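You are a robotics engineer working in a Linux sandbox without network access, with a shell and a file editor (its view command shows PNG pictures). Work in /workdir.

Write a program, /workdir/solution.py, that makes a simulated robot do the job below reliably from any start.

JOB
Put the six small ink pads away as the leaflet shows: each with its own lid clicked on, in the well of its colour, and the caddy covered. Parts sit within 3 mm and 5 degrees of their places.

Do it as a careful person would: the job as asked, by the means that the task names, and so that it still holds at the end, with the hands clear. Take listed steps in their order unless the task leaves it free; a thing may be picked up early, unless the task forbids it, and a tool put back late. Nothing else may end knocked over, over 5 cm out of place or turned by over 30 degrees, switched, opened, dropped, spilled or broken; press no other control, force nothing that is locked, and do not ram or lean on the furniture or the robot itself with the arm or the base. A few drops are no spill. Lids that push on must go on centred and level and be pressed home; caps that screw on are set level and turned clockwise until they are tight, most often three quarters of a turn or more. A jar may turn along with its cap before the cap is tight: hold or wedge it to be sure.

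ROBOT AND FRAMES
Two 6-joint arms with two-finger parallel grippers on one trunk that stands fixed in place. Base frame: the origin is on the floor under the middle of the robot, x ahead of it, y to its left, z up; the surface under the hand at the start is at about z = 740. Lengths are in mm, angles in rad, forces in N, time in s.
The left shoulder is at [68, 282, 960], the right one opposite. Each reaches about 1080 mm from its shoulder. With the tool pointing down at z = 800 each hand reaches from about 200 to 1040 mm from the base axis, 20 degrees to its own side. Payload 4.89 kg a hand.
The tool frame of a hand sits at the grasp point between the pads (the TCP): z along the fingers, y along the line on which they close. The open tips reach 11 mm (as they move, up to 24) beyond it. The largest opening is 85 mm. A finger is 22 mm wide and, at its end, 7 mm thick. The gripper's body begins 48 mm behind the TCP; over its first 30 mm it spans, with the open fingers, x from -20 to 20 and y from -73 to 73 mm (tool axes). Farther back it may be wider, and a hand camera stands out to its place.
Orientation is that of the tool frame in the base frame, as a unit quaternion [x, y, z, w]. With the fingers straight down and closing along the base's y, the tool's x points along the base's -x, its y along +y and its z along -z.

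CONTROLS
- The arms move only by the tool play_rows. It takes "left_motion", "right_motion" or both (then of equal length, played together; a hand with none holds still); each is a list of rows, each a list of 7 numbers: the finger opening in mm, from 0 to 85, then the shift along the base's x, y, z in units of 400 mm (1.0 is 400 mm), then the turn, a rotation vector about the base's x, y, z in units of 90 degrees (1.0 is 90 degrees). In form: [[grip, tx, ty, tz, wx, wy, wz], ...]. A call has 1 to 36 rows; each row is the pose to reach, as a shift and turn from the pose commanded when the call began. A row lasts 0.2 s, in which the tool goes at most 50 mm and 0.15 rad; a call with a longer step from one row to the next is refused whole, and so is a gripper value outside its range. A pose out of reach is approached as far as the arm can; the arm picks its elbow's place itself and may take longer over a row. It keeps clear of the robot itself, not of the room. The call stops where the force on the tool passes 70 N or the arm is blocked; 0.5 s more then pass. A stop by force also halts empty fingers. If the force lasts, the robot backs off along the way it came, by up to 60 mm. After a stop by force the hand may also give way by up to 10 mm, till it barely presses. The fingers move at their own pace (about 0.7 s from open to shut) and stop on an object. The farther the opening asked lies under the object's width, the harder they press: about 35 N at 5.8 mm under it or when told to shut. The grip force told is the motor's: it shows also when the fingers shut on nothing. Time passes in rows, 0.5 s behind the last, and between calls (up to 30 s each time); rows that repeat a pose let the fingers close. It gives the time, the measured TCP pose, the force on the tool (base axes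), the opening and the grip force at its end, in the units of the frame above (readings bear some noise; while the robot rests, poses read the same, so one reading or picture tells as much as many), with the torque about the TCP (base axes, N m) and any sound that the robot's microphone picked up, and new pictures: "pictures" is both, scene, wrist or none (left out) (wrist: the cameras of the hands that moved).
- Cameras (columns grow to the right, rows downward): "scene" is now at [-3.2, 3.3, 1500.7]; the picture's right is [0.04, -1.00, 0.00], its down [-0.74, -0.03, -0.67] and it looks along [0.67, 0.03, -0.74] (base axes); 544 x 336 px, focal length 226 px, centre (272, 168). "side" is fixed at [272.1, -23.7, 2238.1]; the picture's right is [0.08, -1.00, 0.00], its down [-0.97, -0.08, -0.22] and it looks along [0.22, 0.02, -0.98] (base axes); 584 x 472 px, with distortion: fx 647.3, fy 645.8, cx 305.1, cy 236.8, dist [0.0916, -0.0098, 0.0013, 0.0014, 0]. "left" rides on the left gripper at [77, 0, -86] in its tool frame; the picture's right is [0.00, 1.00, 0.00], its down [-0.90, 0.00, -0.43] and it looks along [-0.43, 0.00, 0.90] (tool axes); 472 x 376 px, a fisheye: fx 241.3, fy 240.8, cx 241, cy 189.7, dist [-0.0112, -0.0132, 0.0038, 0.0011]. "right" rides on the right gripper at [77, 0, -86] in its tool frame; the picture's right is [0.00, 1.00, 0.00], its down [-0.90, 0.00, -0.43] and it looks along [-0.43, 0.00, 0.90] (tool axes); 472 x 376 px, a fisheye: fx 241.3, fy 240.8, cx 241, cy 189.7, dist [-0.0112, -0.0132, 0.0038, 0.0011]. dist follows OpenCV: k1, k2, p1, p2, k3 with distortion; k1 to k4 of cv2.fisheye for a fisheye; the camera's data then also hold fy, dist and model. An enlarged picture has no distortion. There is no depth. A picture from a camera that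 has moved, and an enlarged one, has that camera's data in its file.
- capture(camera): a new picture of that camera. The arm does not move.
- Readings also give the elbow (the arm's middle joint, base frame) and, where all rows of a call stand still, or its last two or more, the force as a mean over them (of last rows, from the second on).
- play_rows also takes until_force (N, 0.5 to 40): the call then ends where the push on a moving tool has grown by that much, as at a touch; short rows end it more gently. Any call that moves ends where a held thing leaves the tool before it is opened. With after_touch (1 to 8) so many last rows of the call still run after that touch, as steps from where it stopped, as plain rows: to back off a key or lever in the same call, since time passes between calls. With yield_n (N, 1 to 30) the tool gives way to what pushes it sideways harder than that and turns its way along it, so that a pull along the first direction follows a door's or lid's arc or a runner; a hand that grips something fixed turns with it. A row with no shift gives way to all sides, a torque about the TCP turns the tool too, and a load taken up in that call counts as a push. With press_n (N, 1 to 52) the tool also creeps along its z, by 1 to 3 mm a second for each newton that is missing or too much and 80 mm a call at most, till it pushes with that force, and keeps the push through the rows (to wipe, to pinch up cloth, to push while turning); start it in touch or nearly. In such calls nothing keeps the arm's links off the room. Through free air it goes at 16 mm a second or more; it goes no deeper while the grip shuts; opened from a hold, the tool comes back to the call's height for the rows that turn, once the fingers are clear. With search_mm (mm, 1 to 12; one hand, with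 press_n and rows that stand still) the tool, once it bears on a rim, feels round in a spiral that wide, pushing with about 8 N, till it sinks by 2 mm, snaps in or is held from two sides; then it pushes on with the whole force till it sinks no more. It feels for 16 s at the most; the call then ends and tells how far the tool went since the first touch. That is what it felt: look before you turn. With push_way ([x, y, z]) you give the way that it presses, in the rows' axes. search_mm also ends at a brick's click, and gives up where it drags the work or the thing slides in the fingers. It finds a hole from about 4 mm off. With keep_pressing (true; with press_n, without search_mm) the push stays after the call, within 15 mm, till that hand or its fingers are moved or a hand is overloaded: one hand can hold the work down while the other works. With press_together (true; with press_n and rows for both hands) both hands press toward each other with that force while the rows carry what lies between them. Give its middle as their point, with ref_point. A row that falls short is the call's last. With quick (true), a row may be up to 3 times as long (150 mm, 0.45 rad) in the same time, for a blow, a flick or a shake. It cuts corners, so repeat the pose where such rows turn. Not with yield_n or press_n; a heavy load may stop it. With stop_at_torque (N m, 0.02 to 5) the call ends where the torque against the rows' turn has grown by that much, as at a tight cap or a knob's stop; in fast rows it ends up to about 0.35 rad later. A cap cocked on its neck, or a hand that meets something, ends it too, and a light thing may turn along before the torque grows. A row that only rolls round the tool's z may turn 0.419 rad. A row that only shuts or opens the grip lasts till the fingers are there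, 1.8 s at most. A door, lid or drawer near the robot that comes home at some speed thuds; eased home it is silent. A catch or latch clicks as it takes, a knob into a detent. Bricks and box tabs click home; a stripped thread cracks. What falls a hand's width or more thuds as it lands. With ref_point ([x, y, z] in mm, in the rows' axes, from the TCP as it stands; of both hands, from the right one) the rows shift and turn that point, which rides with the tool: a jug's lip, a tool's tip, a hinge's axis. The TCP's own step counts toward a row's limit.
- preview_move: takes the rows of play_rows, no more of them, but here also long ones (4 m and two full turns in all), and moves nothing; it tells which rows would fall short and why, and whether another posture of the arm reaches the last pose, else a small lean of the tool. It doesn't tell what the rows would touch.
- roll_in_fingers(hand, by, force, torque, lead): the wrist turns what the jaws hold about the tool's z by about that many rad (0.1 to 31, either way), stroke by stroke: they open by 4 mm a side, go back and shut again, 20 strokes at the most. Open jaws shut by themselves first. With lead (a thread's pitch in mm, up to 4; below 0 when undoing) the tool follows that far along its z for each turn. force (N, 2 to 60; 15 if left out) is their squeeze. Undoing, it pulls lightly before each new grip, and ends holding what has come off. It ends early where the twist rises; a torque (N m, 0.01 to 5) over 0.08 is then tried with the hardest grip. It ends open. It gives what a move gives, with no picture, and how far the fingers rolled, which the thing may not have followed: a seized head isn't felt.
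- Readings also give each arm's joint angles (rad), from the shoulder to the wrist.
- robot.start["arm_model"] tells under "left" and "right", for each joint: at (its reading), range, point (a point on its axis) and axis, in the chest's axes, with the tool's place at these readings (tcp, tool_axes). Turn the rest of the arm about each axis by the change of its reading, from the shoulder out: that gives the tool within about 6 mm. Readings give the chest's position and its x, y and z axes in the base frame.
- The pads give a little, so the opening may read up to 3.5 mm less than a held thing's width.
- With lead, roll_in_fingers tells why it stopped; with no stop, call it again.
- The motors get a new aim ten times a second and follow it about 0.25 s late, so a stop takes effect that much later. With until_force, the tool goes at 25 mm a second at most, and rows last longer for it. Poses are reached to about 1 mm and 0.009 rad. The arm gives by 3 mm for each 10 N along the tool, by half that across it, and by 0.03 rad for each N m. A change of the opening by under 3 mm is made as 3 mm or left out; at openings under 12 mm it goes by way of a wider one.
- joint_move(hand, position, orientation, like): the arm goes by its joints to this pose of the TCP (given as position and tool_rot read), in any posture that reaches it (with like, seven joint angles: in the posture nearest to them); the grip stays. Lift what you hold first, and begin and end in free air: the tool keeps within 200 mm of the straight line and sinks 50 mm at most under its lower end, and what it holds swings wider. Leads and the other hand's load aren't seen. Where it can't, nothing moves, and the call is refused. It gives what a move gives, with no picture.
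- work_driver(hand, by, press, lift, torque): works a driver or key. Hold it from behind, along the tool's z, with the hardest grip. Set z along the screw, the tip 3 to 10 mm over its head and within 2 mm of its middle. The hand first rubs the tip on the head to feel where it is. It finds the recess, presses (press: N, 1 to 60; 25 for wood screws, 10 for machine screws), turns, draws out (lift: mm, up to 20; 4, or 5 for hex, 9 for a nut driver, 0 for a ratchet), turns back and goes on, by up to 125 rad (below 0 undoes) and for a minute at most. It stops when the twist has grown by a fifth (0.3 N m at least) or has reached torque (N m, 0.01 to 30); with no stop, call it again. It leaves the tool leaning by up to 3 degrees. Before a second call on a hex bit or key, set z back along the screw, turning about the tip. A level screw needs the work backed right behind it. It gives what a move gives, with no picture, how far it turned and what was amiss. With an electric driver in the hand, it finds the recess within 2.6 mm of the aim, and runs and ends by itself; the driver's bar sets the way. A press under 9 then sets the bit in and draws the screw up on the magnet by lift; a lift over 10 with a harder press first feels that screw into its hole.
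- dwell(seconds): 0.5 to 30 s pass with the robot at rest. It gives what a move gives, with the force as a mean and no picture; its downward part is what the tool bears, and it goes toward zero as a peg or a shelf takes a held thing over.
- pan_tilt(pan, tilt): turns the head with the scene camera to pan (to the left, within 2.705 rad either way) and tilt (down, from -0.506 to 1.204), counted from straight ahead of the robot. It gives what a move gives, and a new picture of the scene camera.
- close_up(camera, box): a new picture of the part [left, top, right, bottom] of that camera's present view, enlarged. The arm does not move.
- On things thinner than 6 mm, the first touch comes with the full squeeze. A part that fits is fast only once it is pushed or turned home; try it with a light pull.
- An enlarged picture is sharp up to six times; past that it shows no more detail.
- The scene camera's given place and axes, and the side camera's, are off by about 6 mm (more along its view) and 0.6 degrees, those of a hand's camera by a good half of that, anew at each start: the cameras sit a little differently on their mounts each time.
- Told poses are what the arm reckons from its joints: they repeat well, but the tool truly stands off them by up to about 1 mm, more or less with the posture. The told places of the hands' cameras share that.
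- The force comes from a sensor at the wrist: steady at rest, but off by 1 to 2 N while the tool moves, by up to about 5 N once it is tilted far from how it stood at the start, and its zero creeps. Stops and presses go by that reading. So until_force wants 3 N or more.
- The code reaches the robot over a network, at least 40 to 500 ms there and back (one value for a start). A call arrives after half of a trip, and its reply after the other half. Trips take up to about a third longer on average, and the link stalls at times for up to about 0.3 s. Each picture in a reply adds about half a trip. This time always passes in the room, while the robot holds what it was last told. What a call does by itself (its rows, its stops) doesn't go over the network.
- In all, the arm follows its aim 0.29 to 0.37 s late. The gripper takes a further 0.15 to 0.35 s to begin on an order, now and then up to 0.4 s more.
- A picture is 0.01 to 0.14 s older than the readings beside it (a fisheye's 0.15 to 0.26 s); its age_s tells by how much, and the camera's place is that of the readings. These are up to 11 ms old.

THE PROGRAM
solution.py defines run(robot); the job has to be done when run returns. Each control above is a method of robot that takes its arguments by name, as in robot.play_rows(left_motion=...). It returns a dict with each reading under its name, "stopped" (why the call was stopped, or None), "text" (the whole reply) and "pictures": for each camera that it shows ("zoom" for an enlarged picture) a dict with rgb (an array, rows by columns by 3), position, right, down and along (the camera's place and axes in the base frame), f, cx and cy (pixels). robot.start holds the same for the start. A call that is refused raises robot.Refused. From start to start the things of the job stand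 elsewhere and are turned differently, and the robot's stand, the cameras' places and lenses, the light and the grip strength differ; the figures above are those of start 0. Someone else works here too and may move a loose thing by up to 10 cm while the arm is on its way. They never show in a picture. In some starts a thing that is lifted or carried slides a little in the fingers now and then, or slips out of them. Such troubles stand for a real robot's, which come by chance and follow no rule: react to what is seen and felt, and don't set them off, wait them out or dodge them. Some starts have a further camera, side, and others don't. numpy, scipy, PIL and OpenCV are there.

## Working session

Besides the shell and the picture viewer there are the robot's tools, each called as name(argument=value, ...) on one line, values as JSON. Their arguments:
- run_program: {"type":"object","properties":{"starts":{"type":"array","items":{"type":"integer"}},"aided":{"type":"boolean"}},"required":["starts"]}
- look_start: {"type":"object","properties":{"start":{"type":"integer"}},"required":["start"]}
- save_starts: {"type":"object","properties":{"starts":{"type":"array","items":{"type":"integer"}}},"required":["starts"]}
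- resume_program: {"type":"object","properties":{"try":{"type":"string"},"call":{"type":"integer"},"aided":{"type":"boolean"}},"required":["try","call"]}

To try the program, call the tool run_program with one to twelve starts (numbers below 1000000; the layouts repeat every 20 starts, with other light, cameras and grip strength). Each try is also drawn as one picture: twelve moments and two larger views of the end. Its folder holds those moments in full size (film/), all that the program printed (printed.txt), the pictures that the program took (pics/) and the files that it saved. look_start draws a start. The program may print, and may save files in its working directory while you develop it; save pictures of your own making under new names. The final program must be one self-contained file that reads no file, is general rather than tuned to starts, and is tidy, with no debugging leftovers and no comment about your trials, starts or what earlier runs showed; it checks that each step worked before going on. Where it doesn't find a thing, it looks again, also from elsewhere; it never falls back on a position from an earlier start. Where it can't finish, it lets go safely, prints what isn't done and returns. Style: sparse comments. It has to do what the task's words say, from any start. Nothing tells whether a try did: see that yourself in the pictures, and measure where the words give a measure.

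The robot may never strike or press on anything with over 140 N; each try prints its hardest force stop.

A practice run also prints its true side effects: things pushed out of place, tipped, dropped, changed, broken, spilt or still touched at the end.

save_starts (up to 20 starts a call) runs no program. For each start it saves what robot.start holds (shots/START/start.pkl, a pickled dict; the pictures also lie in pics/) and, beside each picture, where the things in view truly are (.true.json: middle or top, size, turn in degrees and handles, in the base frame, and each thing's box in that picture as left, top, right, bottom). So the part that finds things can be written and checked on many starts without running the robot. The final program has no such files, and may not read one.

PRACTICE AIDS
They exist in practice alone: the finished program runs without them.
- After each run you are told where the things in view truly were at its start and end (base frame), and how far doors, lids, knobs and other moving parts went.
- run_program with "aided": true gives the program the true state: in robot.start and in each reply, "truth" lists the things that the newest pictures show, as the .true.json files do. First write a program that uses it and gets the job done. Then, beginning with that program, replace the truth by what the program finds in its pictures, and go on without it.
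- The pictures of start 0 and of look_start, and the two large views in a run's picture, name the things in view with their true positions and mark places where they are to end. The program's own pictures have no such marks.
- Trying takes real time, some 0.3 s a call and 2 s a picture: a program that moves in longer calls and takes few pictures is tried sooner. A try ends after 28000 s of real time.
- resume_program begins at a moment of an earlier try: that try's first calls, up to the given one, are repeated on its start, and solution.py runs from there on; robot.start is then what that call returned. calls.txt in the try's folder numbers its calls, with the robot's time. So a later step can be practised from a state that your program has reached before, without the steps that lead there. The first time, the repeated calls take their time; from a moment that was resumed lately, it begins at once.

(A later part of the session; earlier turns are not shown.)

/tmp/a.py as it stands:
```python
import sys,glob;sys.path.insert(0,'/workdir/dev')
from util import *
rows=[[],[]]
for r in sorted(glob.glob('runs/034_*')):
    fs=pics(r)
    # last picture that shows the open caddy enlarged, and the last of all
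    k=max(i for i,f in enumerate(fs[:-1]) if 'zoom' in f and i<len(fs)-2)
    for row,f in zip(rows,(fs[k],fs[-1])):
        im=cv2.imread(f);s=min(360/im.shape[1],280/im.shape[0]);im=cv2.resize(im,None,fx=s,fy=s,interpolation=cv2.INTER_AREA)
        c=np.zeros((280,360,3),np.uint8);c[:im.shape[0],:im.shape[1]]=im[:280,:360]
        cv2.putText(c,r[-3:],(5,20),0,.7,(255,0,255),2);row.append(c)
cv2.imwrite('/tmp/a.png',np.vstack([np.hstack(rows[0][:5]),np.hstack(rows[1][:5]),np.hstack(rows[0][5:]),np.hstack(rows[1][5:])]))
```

run_program(starts=[111,112,113,114,115,116,117,118,119,120])

```text
start 111: the program ran to its end; ended at 499 s after 325 calls; force stops 0; side effects: none; picture: runs/035_start111/film.png
truly, at the start (base frame, mm): ink caddy middle [770.0, 100.0, 768.0], turned -90.0 degrees; small ink pad middle [838.0, 334.0, 759.0], turned -141.0 degrees; small ink pad middle [737.0, 279.0, 759.0], turned -173.0 degrees; small ink pad middle [666.0, 510.0, 759.0], turned 177.0 degrees; small ink pad middle [805.0, 258.0, 759.0], turned -173.0 degrees; small ink pad middle [755.0, 415.0, 759.0], turned 12.0 degrees; small ink pad middle [472.0, 381.0, 751.0], turned -19.0 degrees; caddy cover middle [780.0, -175.0, 764.0], turned -90.0 degrees; small ink lid middle [612.0, -62.0, 754.0], turned 22.0 degrees; small ink lid middle [572.0, 226.0, 754.0], turned 5.0 degrees; small ink lid middle [606.0, 7.0, 754.0], turned 18.0 degrees; small ink lid middle [567.0, 159.0, 754.0], turned 172.0 degrees; small ink lid middle [559.0, -214.0, 754.0], turned 123.0 degrees; small ink lid middle [541.0, -51.0, 754.0], turned 102.0 degrees; brown project board middle [710.0, 100.0, 744.0], turned -90.0 degrees
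truly, at the end (base frame, mm): ink caddy middle [770.0, 93.0, 768.0], turned -90.0 degrees; small ink pad middle [803.0, 157.0, 765.0], turned -99.0 degrees; small ink pad middle [803.0, 93.0, 765.0], turned -174.0 degrees; small ink pad middle [803.0, 30.0, 765.0], turned 144.0 degrees; small ink pad middle [737.0, 157.0, 765.0], turned -94.0 degrees; small ink pad middle [737.0, 93.0, 765.0], turned 12.0 degrees; small ink pad middle [737.0, 29.0, 765.0], turned -53.0 degrees; caddy cover middle [771.0, 93.0, 799.0], turned -90.0 degrees; small ink lid middle [803.0, 157.0, 775.0], turned 26.0 degrees; small ink lid middle [803.0, 93.0, 775.0], turned 3.0 degrees; small ink lid middle [803.0, 30.0, 775.0], turned 19.0 degrees; small ink lid middle [737.0, 157.0, 775.0], turned 173.0 degrees; small ink lid middle [737.0, 93.0, 775.0], turned 126.0 degrees; small ink lid middle [737.0, 29.0, 775.0], turned 102.0 degrees; folded teal t-shirt middle [645.0, -482.0, 771.0], turned -89.0 degrees; folded teal t-shirt middle [648.0, -478.0, 750.0], turned -91.0 degrees
All pads are put away and the caddy is covered.

start 112: the program ran to its end; ended at 479 s after 287 calls; force stops 0; side effects: none; picture: runs/035_start112/film.png
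truly, at the start (base frame, mm): ink caddy middle [870.0, 50.0, 768.0], turned -90.0 degrees; small ink pad middle [857.0, 363.0, 759.0], turned 26.0 degrees; small ink pad middle [801.0, 233.0, 759.0], turned 179.0 degrees; small ink pad middle [764.0, 315.0, 759.0], turned -119.0 degrees; small ink pad middle [912.0, 205.0, 759.0], turned -4.0 degrees; small ink pad middle [937.0, 391.0, 759.0], turned -163.0 degrees; small ink pad middle [587.0, 334.0, 751.0], turned 57.0 degrees; caddy cover middle [880.0, -225.0, 764.0], turned -90.0 degrees; small ink lid middle [750.0, -126.0, 754.0], turned 34.0 degrees; small ink lid middle [678.0, 102.0, 754.0], turned -173.0 degrees; small ink lid middle [649.0, -84.0, 754.0], turned 2.0 degrees; small ink lid middle [747.0, -9.0, 754.0], turned 178.0 degrees; small ink lid middle [630.0, -204.0, 751.0], turned 48.0 degrees; small ink lid middle [635.0, 185.0, 753.0], turned -44.0 degrees; brown project board middle [810.0, 50.0, 744.0], turned -90.0 degrees
truly, at the end (base frame, mm): ink caddy middle [869.0, 44.0, 768.0], turned -90.0 degrees; small ink pad middle [903.0, 108.0, 765.0], turned 66.0 degrees; small ink pad middle [902.0, 43.0, 765.0], turned 179.0 degrees; small ink pad middle [902.0, -20.0, 765.0], turned -134.0 degrees; small ink pad middle [836.0, 107.0, 765.0], turned 51.0 degrees; small ink pad middle [837.0, 43.0, 765.0], turned -163.0 degrees; small ink pad middle [836.0, -21.0, 765.0], turned 16.0 degrees; caddy cover middle [870.0, 43.0, 799.0], turned -90.0 degrees; small ink lid middle [903.0, 108.0, 775.0], turned 29.0 degrees; small ink lid middle [902.0, 43.0, 775.0], turned -173.0 degrees; small ink lid middle [902.0, -20.0, 775.0], turned 2.0 degrees; small ink lid middle [836.0, 107.0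, 775.0], turned 178.0 degrees; small ink lid middle [837.0, 43.0, 775.0], turned 47.0 degrees; small ink lid middle [836.0, -21.0, 775.0], turned -43.0 degrees; folded teal t-shirt middle [745.0, -532.0, 771.0], turned -89.0 degrees; folded teal t-shirt middle [748.0, -528.0, 750.0], turned -91.0 degrees
All pads are put away and the caddy is covered.

start 113: the program ran to its end; ended at 490 s after 298 calls; force stops 0; side effects: none; picture: runs/035_start113/film.png
truly, at the start (base frame, mm): ink caddy middle [820.0, -50.0, 768.0], turned -90.0 degrees; small ink pad middle [790.0, 366.0, 759.0], turned 137.0 degrees; small ink pad middle [736.0, 107.0, 759.0], turned 65.0 degrees; small ink pad middle [834.0, 235.0, 759.0], turned -142.0 degrees; small ink pad middle [819.0, 135.0, 759.0], turned 26.0 degrees; small ink pad middle [718.0, 370.0, 759.0], turned 67.0 degrees; small ink pad middle [698.0, -41.0, 759.0], turned -124.0 degrees; caddy cover middle [830.0, -325.0, 764.0], turned -90.0 degrees; small ink lid middle [689.0, -425.0, 754.0], turned -27.0 degrees; small ink lid middle [645.0, 116.0, 754.0], turned -160.0 degrees; small ink lid middle [623.0, -433.0, 754.0], turned 153.0 degrees; small ink lid middle [612.0, -51.0, 754.0], turned -180.0 degrees; small ink lid middle [598.0, -174.0, 754.0], turned -62.0 degrees; small ink lid middle [531.0, -318.0, 746.0], turned 127.0 degrees; brown project board middle [760.0, -50.0, 744.0], turned -90.0 degrees; folded teal t-shirt middle [696.0, -632.0, 771.0], turned -89.0 degrees
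truly, at the end (base frame, mm): ink caddy middle [818.0, -56.0, 768.0], turned -90.0 degrees; small ink pad middle [850.0, 9.0, 765.0], turned 175.0 degrees; small ink pad middle [850.0, -56.0, 765.0], turned 105.0 degrees; small ink pad middle [851.0, -119.0, 765.0], turned 179.0 degrees; small ink pad middle [784.0, 8.0, 765.0], turned 67.0 degrees; small ink pad middle [785.0, -56.0, 765.0], turned 66.0 degrees; small ink pad middle [785.0, -119.0, 765.0], turned -159.0 degrees; caddy cover middle [819.0, -56.0, 799.0], turned -90.0 degrees; small ink lid middle [850.0, 9.0, 775.0], turned -27.0 degrees; small ink lid middle [850.0, -56.0, 775.0], turned -160.0 degrees; small ink lid middle [851.0, -119.0, 775.0], turned 153.0 degrees; small ink lid middle [784.0, 8.0, 775.0], turned -179.0 degrees; small ink lid middle [785.0, -56.0, 775.0], turned -62.0 degrees; small ink lid middle [785.0, -119.0, 775.0], turned 129.0 degrees; folded teal t-shirt middle [696.0, -632.0, 771.0], turned -89.0 degrees; folded teal t-shirt middle [699.0, -628.0, 750.0], turned -91.0 degrees
All pads are put away and the caddy is covered.

start 114: the program ran to its end; ended at 503 s after 292 calls; force stops 0; side effects: none; picture: runs/035_start114/film.png
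truly, at the start (base frame, mm): ink caddy middle [810.0, -49.0, 768.0], turned -89.0 degrees; small ink pad middle [787.0, 333.0, 759.0], turned 98.0 degrees; small ink pad middle [742.0, 105.0, 759.0], turned -72.0 degrees; small ink pad middle [897.0, 208.0, 759.0], turned -106.0 degrees; small ink pad middle [811.0, 168.0, 759.0], turned -72.0 degrees; small ink pad middle [710.0, 212.0, 759.0], turned -84.0 degrees; small ink pad middle [487.0, 190.0, 751.0], turned 108.0 degrees; caddy cover middle [771.0, -318.0, 764.0], turned -170.0 degrees; small ink lid middle [577.0, -260.0, 752.0], turned -80.0 degrees; small ink lid middle [541.0, 122.0, 746.0], turned 3.0 degrees; small ink lid middle [611.0, -133.0, 754.0], turned 0.0 degrees; small ink lid middle [623.0, 214.0, 754.0], turned 108.0 degrees; small ink lid middle [597.0, -372.0, 754.0], turned 163.0 degrees; small ink lid middle [536.0, -28.0, 746.0], turned -132.0 degrees; brown project board middle [750.0, -50.0, 744.0], turned -89.0 degrees
truly, at the end (base frame, mm): ink caddy middle [809.0, -55.0, 768.0], turned -89.0 degrees; small ink pad middle [841.0, 9.0, 765.0], turned 138.0 degrees; small ink pad middle [842.0, -53.0, 765.0], turned -23.0 degrees; small ink pad middle [842.0, -119.0, 765.0], turned -136.0 degrees; small ink pad middle [775.0, 9.0, 765.0], turned -31.0 degrees; small ink pad middle [776.0, -55.0, 765.0], turned -81.0 degrees; small ink pad middle [777.0, -120.0, 765.0], turned 69.0 degrees; caddy cover middle [810.0, -56.0, 799.0], turned -89.0 degrees; small ink lid middle [841.0, 9.0, 775.0], turned -80.0 degrees; small ink lid middle [842.0, -53.0, 775.0], turned 2.0 degrees; small ink lid middle [842.0, -119.0, 775.0], turned 0.0 degrees; small ink lid middle [775.0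, 9.0, 775.0], turned 109.0 degrees; small ink lid middle [776.0, -55.0, 775.0], turned 159.0 degrees; small ink lid middle [777.0, -120.0, 775.0], turned -131.0 degrees; folded teal t-shirt middle [695.0, -632.0, 771.0], turned -89.0 degrees; folded teal t-shirt middle [698.0, -628.0, 750.0], turned -91.0 degrees
All pads are put away and the caddy is covered.

start 115: the program ran to its end; ended at 525 s after 344 calls; force stops 0; side effects: none; picture: runs/035_start115/film.png
truly, at the start (base frame, mm): ink caddy middle [873.0, 54.0, 768.0], turned -91.0 degrees; small ink pad middle [846.0, 375.0, 759.0], turned 109.0 degrees; small ink pad middle [803.0, 274.0, 759.0], turned -90.0 degrees; small ink pad middle [798.0, 473.0, 759.0], turned 162.0 degrees; small ink pad middle [893.0, 223.0, 759.0], turned 106.0 degrees; small ink pad middle [862.0, 479.0, 759.0], turned -75.0 degrees; small ink pad middle [736.0, 289.0, 759.0], turned 85.0 degrees; caddy cover middle [880.0, -221.0, 764.0], turned -91.0 degrees; small ink lid middle [660.0, -217.0, 754.0], turned -91.0 degrees; small ink lid middle [732.0, 369.0, 754.0], turned 174.0 degrees; small ink lid middle [754.0, -101.0, 754.0], turned 123.0 degrees; small ink lid middle [635.0, 36.0, 752.0], turned 50.0 degrees; small ink lid middle [648.0, -297.0, 754.0], turned -103.0 degrees; small ink lid middle [634.0, -91.0, 752.0], turned -2.0 degrees; brown project board middle [813.0, 54.0, 744.0], turned -91.0 degrees
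truly, at the end (base frame, mm): ink caddy middle [871.0, 47.0, 768.0], turned -91.0 degrees; small ink pad middle [905.0, 110.0, 765.0], turned 109.0 degrees; small ink pad middle [904.0, 46.0, 765.0], turned -90.0 degrees; small ink pad middle [902.0, -18.0, 765.0], turned 154.0 degrees; small ink pad middle [839.0, 112.0, 765.0], turned 108.0 degrees; small ink pad middle [838.0, 47.0, 765.0], turned -75.0 degrees; small ink pad middle [837.0, -17.0, 765.0], turned 81.0 degrees; caddy cover middle [872.0, 46.0, 799.0], turned -91.0 degrees; small ink lid middle [905.0, 110.0, 775.0], turned -104.0 degrees; small ink lid middle [904.0, 46.0, 775.0], turned 174.0 degrees; small ink lid middle [902.0, -18.0, 775.0], turned 122.0 degrees; small ink lid middle [839.0, 112.0, 775.0], turned 50.0 degrees; small ink lid middle [838.0, 47.0, 775.0], turned -103.0 degrees; small ink lid middle [837.0, -17.0, 775.0], turned 0.0 degrees; folded teal t-shirt middle [745.0, -532.0, 771.0], turned -89.0 degrees; folded teal t-shirt middle [748.0, -528.0, 750.0], turned -91.0 degrees
red lid: slipped out of the fingers
All pads are put away and the caddy is covered.

start 116: the program ran to its end; ended at 547 s after 319 calls; force stops 0; side effects: none; picture: runs/035_start116/film.png
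truly, at the start (base frame, mm): ink caddy middle [770.0, 100.0, 768.0], turned -90.0 degrees; small ink pad middle [725.0, 411.0, 759.0], turned -37.0 degrees; small ink pad middle [714.0, 278.0, 759.0], turned -5.0 degrees; small ink pad middle [863.0, 387.0, 759.0], turned 155.0 degrees; small ink pad middle [787.0, 286.0, 759.0], turned 118.0 degrees; small ink pad middle [864.0, 473.0, 759.0], turned -151.0 degrees; small ink pad middle [556.0, 174.0, 759.0], turned 12.0 degrees; caddy cover middle [780.0, -175.0, 764.0], turned -90.0 degrees; small ink lid middle [623.0, -250.0, 754.0], turned 155.0 degrees; small ink lid middle [526.0, 375.0, 751.0], turned -53.0 degrees; small ink lid middle [594.0, -163.0, 754.0], turned 35.0 degrees; small ink lid middle [639.0, 233.0, 754.0], turned 99.0 degrees; small ink lid middle [448.0, -49.0, 746.0], turned 22.0 degrees; small ink lid middle [540.0, -292.0, 754.0], turned 82.0 degrees; brown project board middle [710.0, 100.0, 744.0], turned -90.0 degrees; folded teal t-shirt middle [645.0, -482.0, 771.0], turned -89.0 degrees
truly, at the end (base frame, mm): ink caddy middle [770.0, 93.0, 768.0], turned -90.0 degrees; small ink pad middle [803.0, 157.0, 765.0], turned -2.0 degrees; small ink pad middle [803.0, 93.0, 765.0], turned -6.0 degrees; small ink pad middle [803.0, 30.0, 765.0], turned 121.0 degrees; small ink pad middle [737.0, 157.0, 765.0], turned -146.0 degrees; small ink pad middle [737.0, 93.0, 765.0], turned -151.0 degrees; small ink pad middle [737.0, 29.0, 765.0], turned -28.0 degrees; caddy cover middle [770.0, 92.0, 799.0], turned -90.0 degrees; small ink lid middle [803.0, 157.0, 775.0], turned 155.0 degrees; small ink lid middle [803.0, 93.0, 775.0], turned -52.0 degrees; small ink lid middle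 [803.0, 30.0, 775.0], turned 33.0 degrees; small ink lid middle [737.0, 157.0, 775.0], turned 99.0 degrees; small ink lid middle [737.0, 93.0, 775.0], turned 24.0 degrees; small ink lid middle [737.0, 29.0, 775.0], turned 79.0 degrees; folded teal t-shirt middle [645.0, -482.0, 771.0], turned -89.0 degrees; folded teal t-shirt middle [648.0, -478.0, 750.0], turned -91.0 degrees
All pads are put away and the caddy is covered.

start 117: the program ran to its end; ended at 493 s after 320 calls; force stops 0; side effects: none; picture: runs/035_start117/film.png
truly, at the start (base frame, mm): ink caddy middle [820.0, -100.0, 768.0], turned -90.0 degrees; small ink pad middle [728.0, 326.0, 759.0], turned 74.0 degrees; small ink pad middle [775.0, 93.0, 759.0], turned -114.0 degrees; small ink pad middle [814.0, 307.0, 759.0], turned 29.0 degrees; small ink pad middle [795.0, -251.0, 759.0], turned 91.0 degrees; small ink pad middle [937.0, 318.0, 757.0], turned -90.0 degrees; small ink pad middle [615.0, 71.0, 759.0], turned 1.0 degrees; caddy cover middle [822.0, -410.0, 764.0], turned 93.0 degrees; small ink lid middle [521.0, -64.0, 746.0], turned 82.0 degrees; small ink lid middle [584.0, 140.0, 752.0], turned 50.0 degrees; small ink lid middle [603.0, -237.0, 754.0], turned 122.0 degrees; small ink lid middle [703.0, 100.0, 754.0], turned 54.0 degrees; small ink lid middle [596.0, -352.0, 754.0], turned 53.0 degrees; small ink lid middle [587.0, -128.0, 753.0], turned -175.0 degrees; brown project board middle [760.0, -100.0, 744.0], turned -90.0 degrees
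truly, at the end (base frame, mm): ink caddy middle [819.0, -106.0, 768.0], turned -89.0 degrees; small ink pad middle [850.0, -41.0, 765.0], turned 78.0 degrees; small ink pad middle [852.0, -104.0, 765.0], turned -113.0 degrees; small ink pad middle [852.0, -169.0, 765.0], turned -5.0 degrees; small ink pad middle [784.0, -42.0, 765.0], turned 71.0 degrees; small ink pad middle [785.0, -107.0, 765.0], turned -90.0 degrees; small ink pad middle [786.0, -171.0, 765.0], turned -38.0 degrees; caddy cover middle [819.0, -106.0, 799.0], turned 91.0 degrees; small ink lid middle [850.0, -41.0, 775.0], turned 80.0 degrees; small ink lid middle [852.0, -104.0, 775.0], turned 51.0 degrees; small ink lid middle [852.0, -169.0, 775.0], turned 123.0 degrees; small ink lid middle [784.0, -42.0, 775.0], turned 52.0 degrees; small ink lid middle [785.0, -107.0, 775.0], turned 52.0 degrees; small ink lid middle [786.0, -171.0, 775.0], turned -174.0 degrees; folded teal t-shirt middle [695.0, -682.0, 771.0], turned -89.0 degrees; folded teal t-shirt middle [698.0, -678.0, 750.0], turned -91.0 degrees
All pads are put away and the caddy is covered.

start 118: the program ran to its end; ended at 478 s after 314 calls; force stops 0; side effects: none; picture: runs/035_start118/film.png
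truly, at the start (base frame, mm): ink caddy middle [811.0, -74.0, 768.0], turned 94.0 degrees; small ink pad middle [712.0, 232.0, 759.0], turned -27.0 degrees; small ink pad middle [730.0, 145.0, 759.0], turned 57.0 degrees; small ink pad middle [884.0, 359.0, 759.0], turned -17.0 degrees; small ink pad middle [864.0, 166.0, 759.0], turned 81.0 degrees; small ink pad middle [804.0, 325.0, 759.0], turned -62.0 degrees; small ink pad middle [630.0, 56.0, 759.0], turned -93.0 degrees; caddy cover middle [850.0, -406.0, 764.0], turned -2.0 degrees; small ink lid middle [633.0, -218.0, 754.0], turned 147.0 degrees; small ink lid middle [615.0, 137.0, 754.0], turned -13.0 degrees; small ink lid middle [647.0, -74.0, 754.0], turned -65.0 degrees; small ink lid middle [544.0, 88.0, 746.0], turned -140.0 degrees; small ink lid middle [620.0, -369.0, 754.0], turned 169.0 degrees; small ink lid middle [465.0, -201.0, 746.0], turned -109.0 degrees; folded teal t-shirt middle [696.0, -632.0, 771.0], turned -89.0 degrees; folded teal t-shirt middle [699.0, -628.0, 750.0], turned -91.0 degrees
truly, at the end (base frame, mm): ink caddy middle [810.0, -68.0, 768.0], turned 93.0 degrees; small ink pad middle [780.0, -133.0, 765.0], turned -62.0 degrees; small ink pad middle [777.0, -69.0, 765.0], turned 59.0 degrees; small ink pad middle [773.0, -6.0, 765.0], turned 27.0 degrees; small ink pad middle [846.0, -129.0, 765.0], turned 51.0 degrees; small ink pad middle [843.0, -66.0, 765.0], turned -72.0 degrees; small ink pad middle [839.0, -2.0, 765.0], turned -89.0 degrees; caddy cover middle [811.0, -67.0, 799.0], turned -87.0 degrees; small ink lid middle [780.0, -133.0, 775.0], turned 147.0 degrees; small ink lid middle [777.0, -69.0, 775.0], turned -13.0 degrees; small ink lid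 middle [773.0, -6.0, 775.0], turned -72.0 degrees; small ink lid middle [846.0, -129.0, 775.0], turned -134.0 degrees; small ink lid middle [843.0, -66.0, 775.0], turned 169.0 degrees; small ink lid middle [839.0, -2.0, 775.0], turned -74.0 degrees; folded teal t-shirt middle [696.0, -632.0, 771.0], turned -89.0 degrees; folded teal t-shirt middle [699.0, -628.0, 750.0], turned -91.0 degrees
All pads are put away and the caddy is covered.

start 119: the program ran to its end; ended at 465 s after 297 calls; force stops 0; side effects: none; picture: runs/035_start119/film.png
truly, at the start (base frame, mm): ink caddy middle [820.0, -50.0, 768.0], turned -90.0 degrees; small ink pad middle [793.0, 248.0, 759.0], turned -93.0 degrees; small ink pad middle [804.0, 102.0, 759.0], turned -12.0 degrees; small ink pad middle [884.0, 257.0, 759.0], turned -146.0 degrees; small ink pad middle [870.0, 130.0, 759.0], turned -90.0 degrees; small ink pad middle [728.0, 194.0, 759.0], turned 44.0 degrees; small ink pad middle [612.0, 319.0, 759.0], turned 139.0 degrees; caddy cover middle [830.0, -325.0, 764.0], turned -90.0 degrees; small ink lid middle [517.0, -163.0, 746.0], turned 20.0 degrees; small ink lid middle [566.0, 211.0, 746.0], turned 9.0 degrees; small ink lid middle [686.0, -295.0, 754.0], turned -55.0 degrees; small ink lid middle [639.0, 84.0, 754.0], turned -112.0 degrees; small ink lid middle [701.0, -442.0, 754.0], turned 8.0 degrees; small ink lid middle [590.0, -192.0, 754.0], turned 82.0 degrees; brown project board middle [760.0, -50.0, 744.0], turned -90.0 degrees; ink caddy leaflet middle [1026.0, -50.0, 873.0], turned -90.0 degrees
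truly, at the end (base frame, mm): ink caddy middle [820.0, -56.0, 768.0], turned -90.0 degrees; small ink pad middle [852.0, 8.0, 765.0], turned -92.0 degrees; small ink pad middle [852.0, -55.0, 765.0], turned 49.0 degrees; small ink pad middle [852.0, -120.0, 765.0], turned 178.0 degrees; small ink pad middle [786.0, 8.0, 765.0], turned -50.0 degrees; small ink pad middle [786.0, -56.0, 765.0], turned 21.0 degrees; small ink pad middle [786.0, -121.0, 765.0], turned 98.0 degrees; caddy cover middle [820.0, -57.0, 799.0], turned -90.0 degrees; small ink lid middle [852.0, 8.0, 775.0], turned 21.0 degrees; small ink lid middle [852.0, -55.0, 775.0], turned 8.0 degrees; small ink lid middle [852.0, -120.0, 775.0], turned -54.0 degrees; small ink lid middle [786.0, 8.0, 775.0], turned -113.0 degrees; small ink lid middle [786.0, -56.0, 775.0], turned 8.0 degrees; small ink lid middle [786.0, -121.0, 775.0], turned 82.0 degrees; folded teal t-shirt middle [695.0, -632.0, 771.0], turned -89.0 degrees; folded teal t-shirt middle [698.0, -628.0, 750.0], turned -91.0 degrees
All pads are put away and the caddy is covered.

start 120: the program ran to its end; ended at 542 s after 280 calls; force stops 0; side effects: none; picture: runs/035_start120/film.png
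truly, at the start (base frame, mm): ink caddy middle [820.0, -50.0, 768.0], turned -90.0 degrees; small ink pad middle [805.0, 342.0, 759.0], turned -120.0 degrees; small ink pad middle [797.0, 121.0, 759.0], turned -155.0 degrees; small ink pad middle [874.0, 376.0, 759.0], turned 149.0 degrees; small ink pad middle [867.0, 103.0, 759.0], turned -71.0 degrees; small ink pad middle [778.0, 216.0, 759.0], turned 7.0 degrees; small ink pad middle [538.0, 56.0, 751.0], turned 30.0 degrees; caddy cover middle [818.0, -315.0, 764.0], turned 89.0 degrees; small ink lid middle [651.0, 15.0, 754.0], turned -43.0 degrees; small ink lid middle [466.0, 142.0, 746.0], turned -11.0 degrees; small ink lid middle [567.0, -232.0, 746.0], turned -39.0 degrees; small ink lid middle [646.0, -345.0, 754.0], turned 163.0 degrees; small ink lid middle [701.0, -229.0, 754.0], turned 1.0 degrees; small ink lid middle [581.0, -153.0, 752.0], turned -164.0 degrees; folded teal t-shirt middle [696.0, -632.0, 771.0], turned -89.0 degrees; brown project board middle [760.0, -50.0, 744.0], turned -90.0 degrees
truly, at the end (base frame, mm): ink caddy middle [819.0, -56.0, 768.0], turned -90.0 degrees; small ink pad middle [852.0, 8.0, 765.0], turned -79.0 degrees; small ink pad middle [851.0, -55.0, 765.0], turned -115.0 degrees; small ink pad middle [852.0, -119.0, 765.0], turned 110.0 degrees; small ink pad middle [785.0, 7.0, 765.0], turned 18.0 degrees; small ink pad middle [786.0, -55.0, 765.0], turned 7.0 degrees; small ink pad middle [787.0, -120.0, 765.0], turned -12.0 degrees; caddy cover middle [820.0, -57.0, 799.0], turned 90.0 degrees; small ink lid middle [852.0, 8.0, 775.0], turned -43.0 degrees; small ink lid middle [851.0, -55.0, 775.0], turned -10.0 degrees; small ink lid middle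 [852.0, -119.0, 775.0], turned -40.0 degrees; small ink lid middle [785.0, 7.0, 775.0], turned 162.0 degrees; small ink lid middle [786.0, -55.0, 775.0], turned 1.0 degrees; small ink lid middle [787.0, -120.0, 775.0], turned -165.0 degrees; folded teal t-shirt middle [696.0, -632.0, 771.0], turned -89.0 degrees; folded teal t-shirt middle [699.0, -628.0, 750.0], turned -91.0 degrees
All pads are put away and the caddy is covered.
```

```bash
cd /workdir; cmp solution.py dev/clean_v11.py && echo same; sed -i 's/034_/035_/' /tmp/a.py; python3 /tmp/a.py; grep -n "#" solution.py | cut -c1-150
```

```text
same
18:# In the leaflet's order.
29:WAIST = {"pad": 7.5, "lid": 6.0}  # the middle of the full-width part
40:RIM_WIDTH = 6.0  # of a lid's wall between flat fingers
41:LEAN = 15.0  # degrees; the far wells are out of reach of an upright hand
42:FULL_LEANS = (35.0, -55.0)  # as far as camera and wrist stay clear of the table
44:LEAFLET = 230.0  # this far behind the caddy, pads and lids are only drawn ones
62:# ---------------------------------------------------------------- geometry
188:# ---------------------------------------------------------------- seeing
317:    light = profiles ** 2.2  # blur is even only in linear light
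465:    if guess.tilt > 10:  # from afar, a circle looks alike tipped to either side
510:    # The near half of the rim at the end that faces the camera.
644:# ---------------------------------------------------------------- moving
705:        # Rows count from the commanded pose, which the noisy readings only nudge unless the call ended early.
841:# ---------------------------------------------------------------- the job
857:    # ------------------------------------------------------------ places
912:    # ------------------------------------------------------------ finding
1052:    # ------------------------------------------------------------ taking
1103:            if on_caddy:  # from anywhere else its edges blend with the walls
1167:    # ------------------------------------------------------------ putting
1267:            # One picture shows both, so that the camera's errors cancel.
1390:        self.side = -self.side  # or the caddy would creep away
```

View /tmp/a.png

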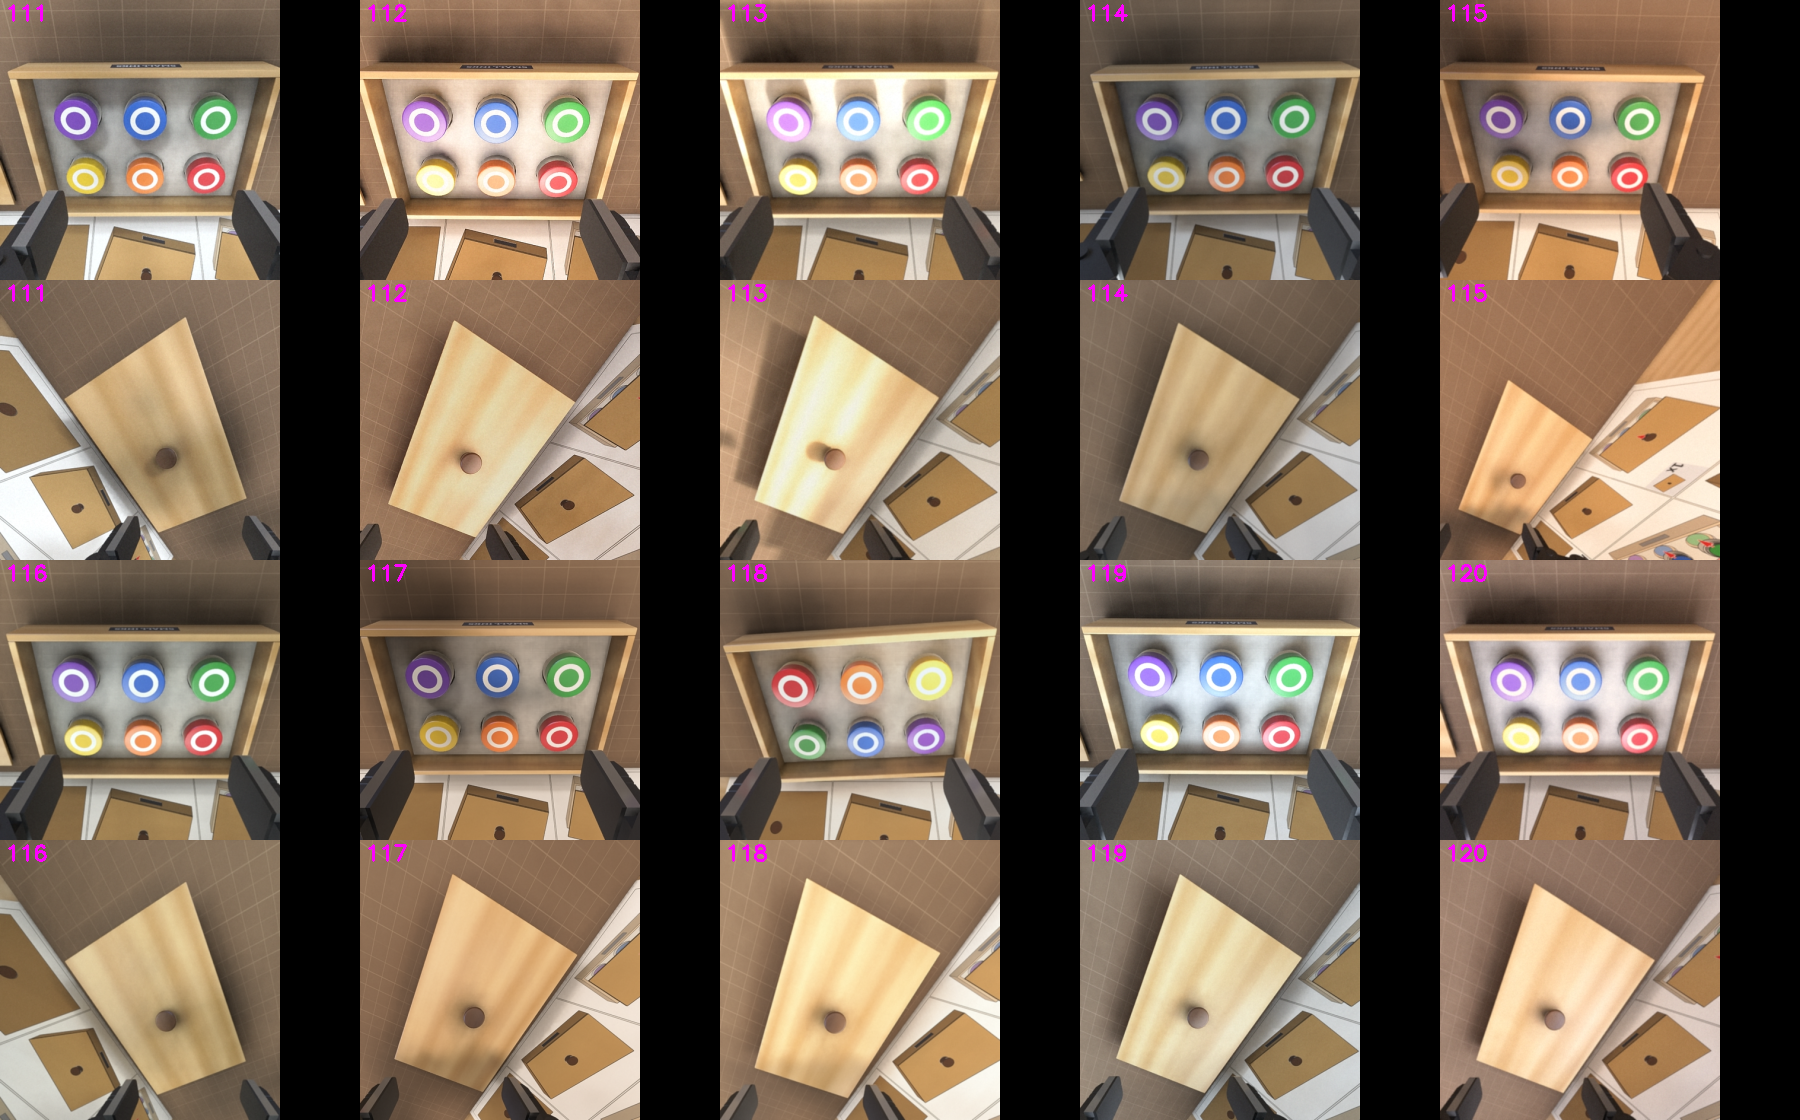

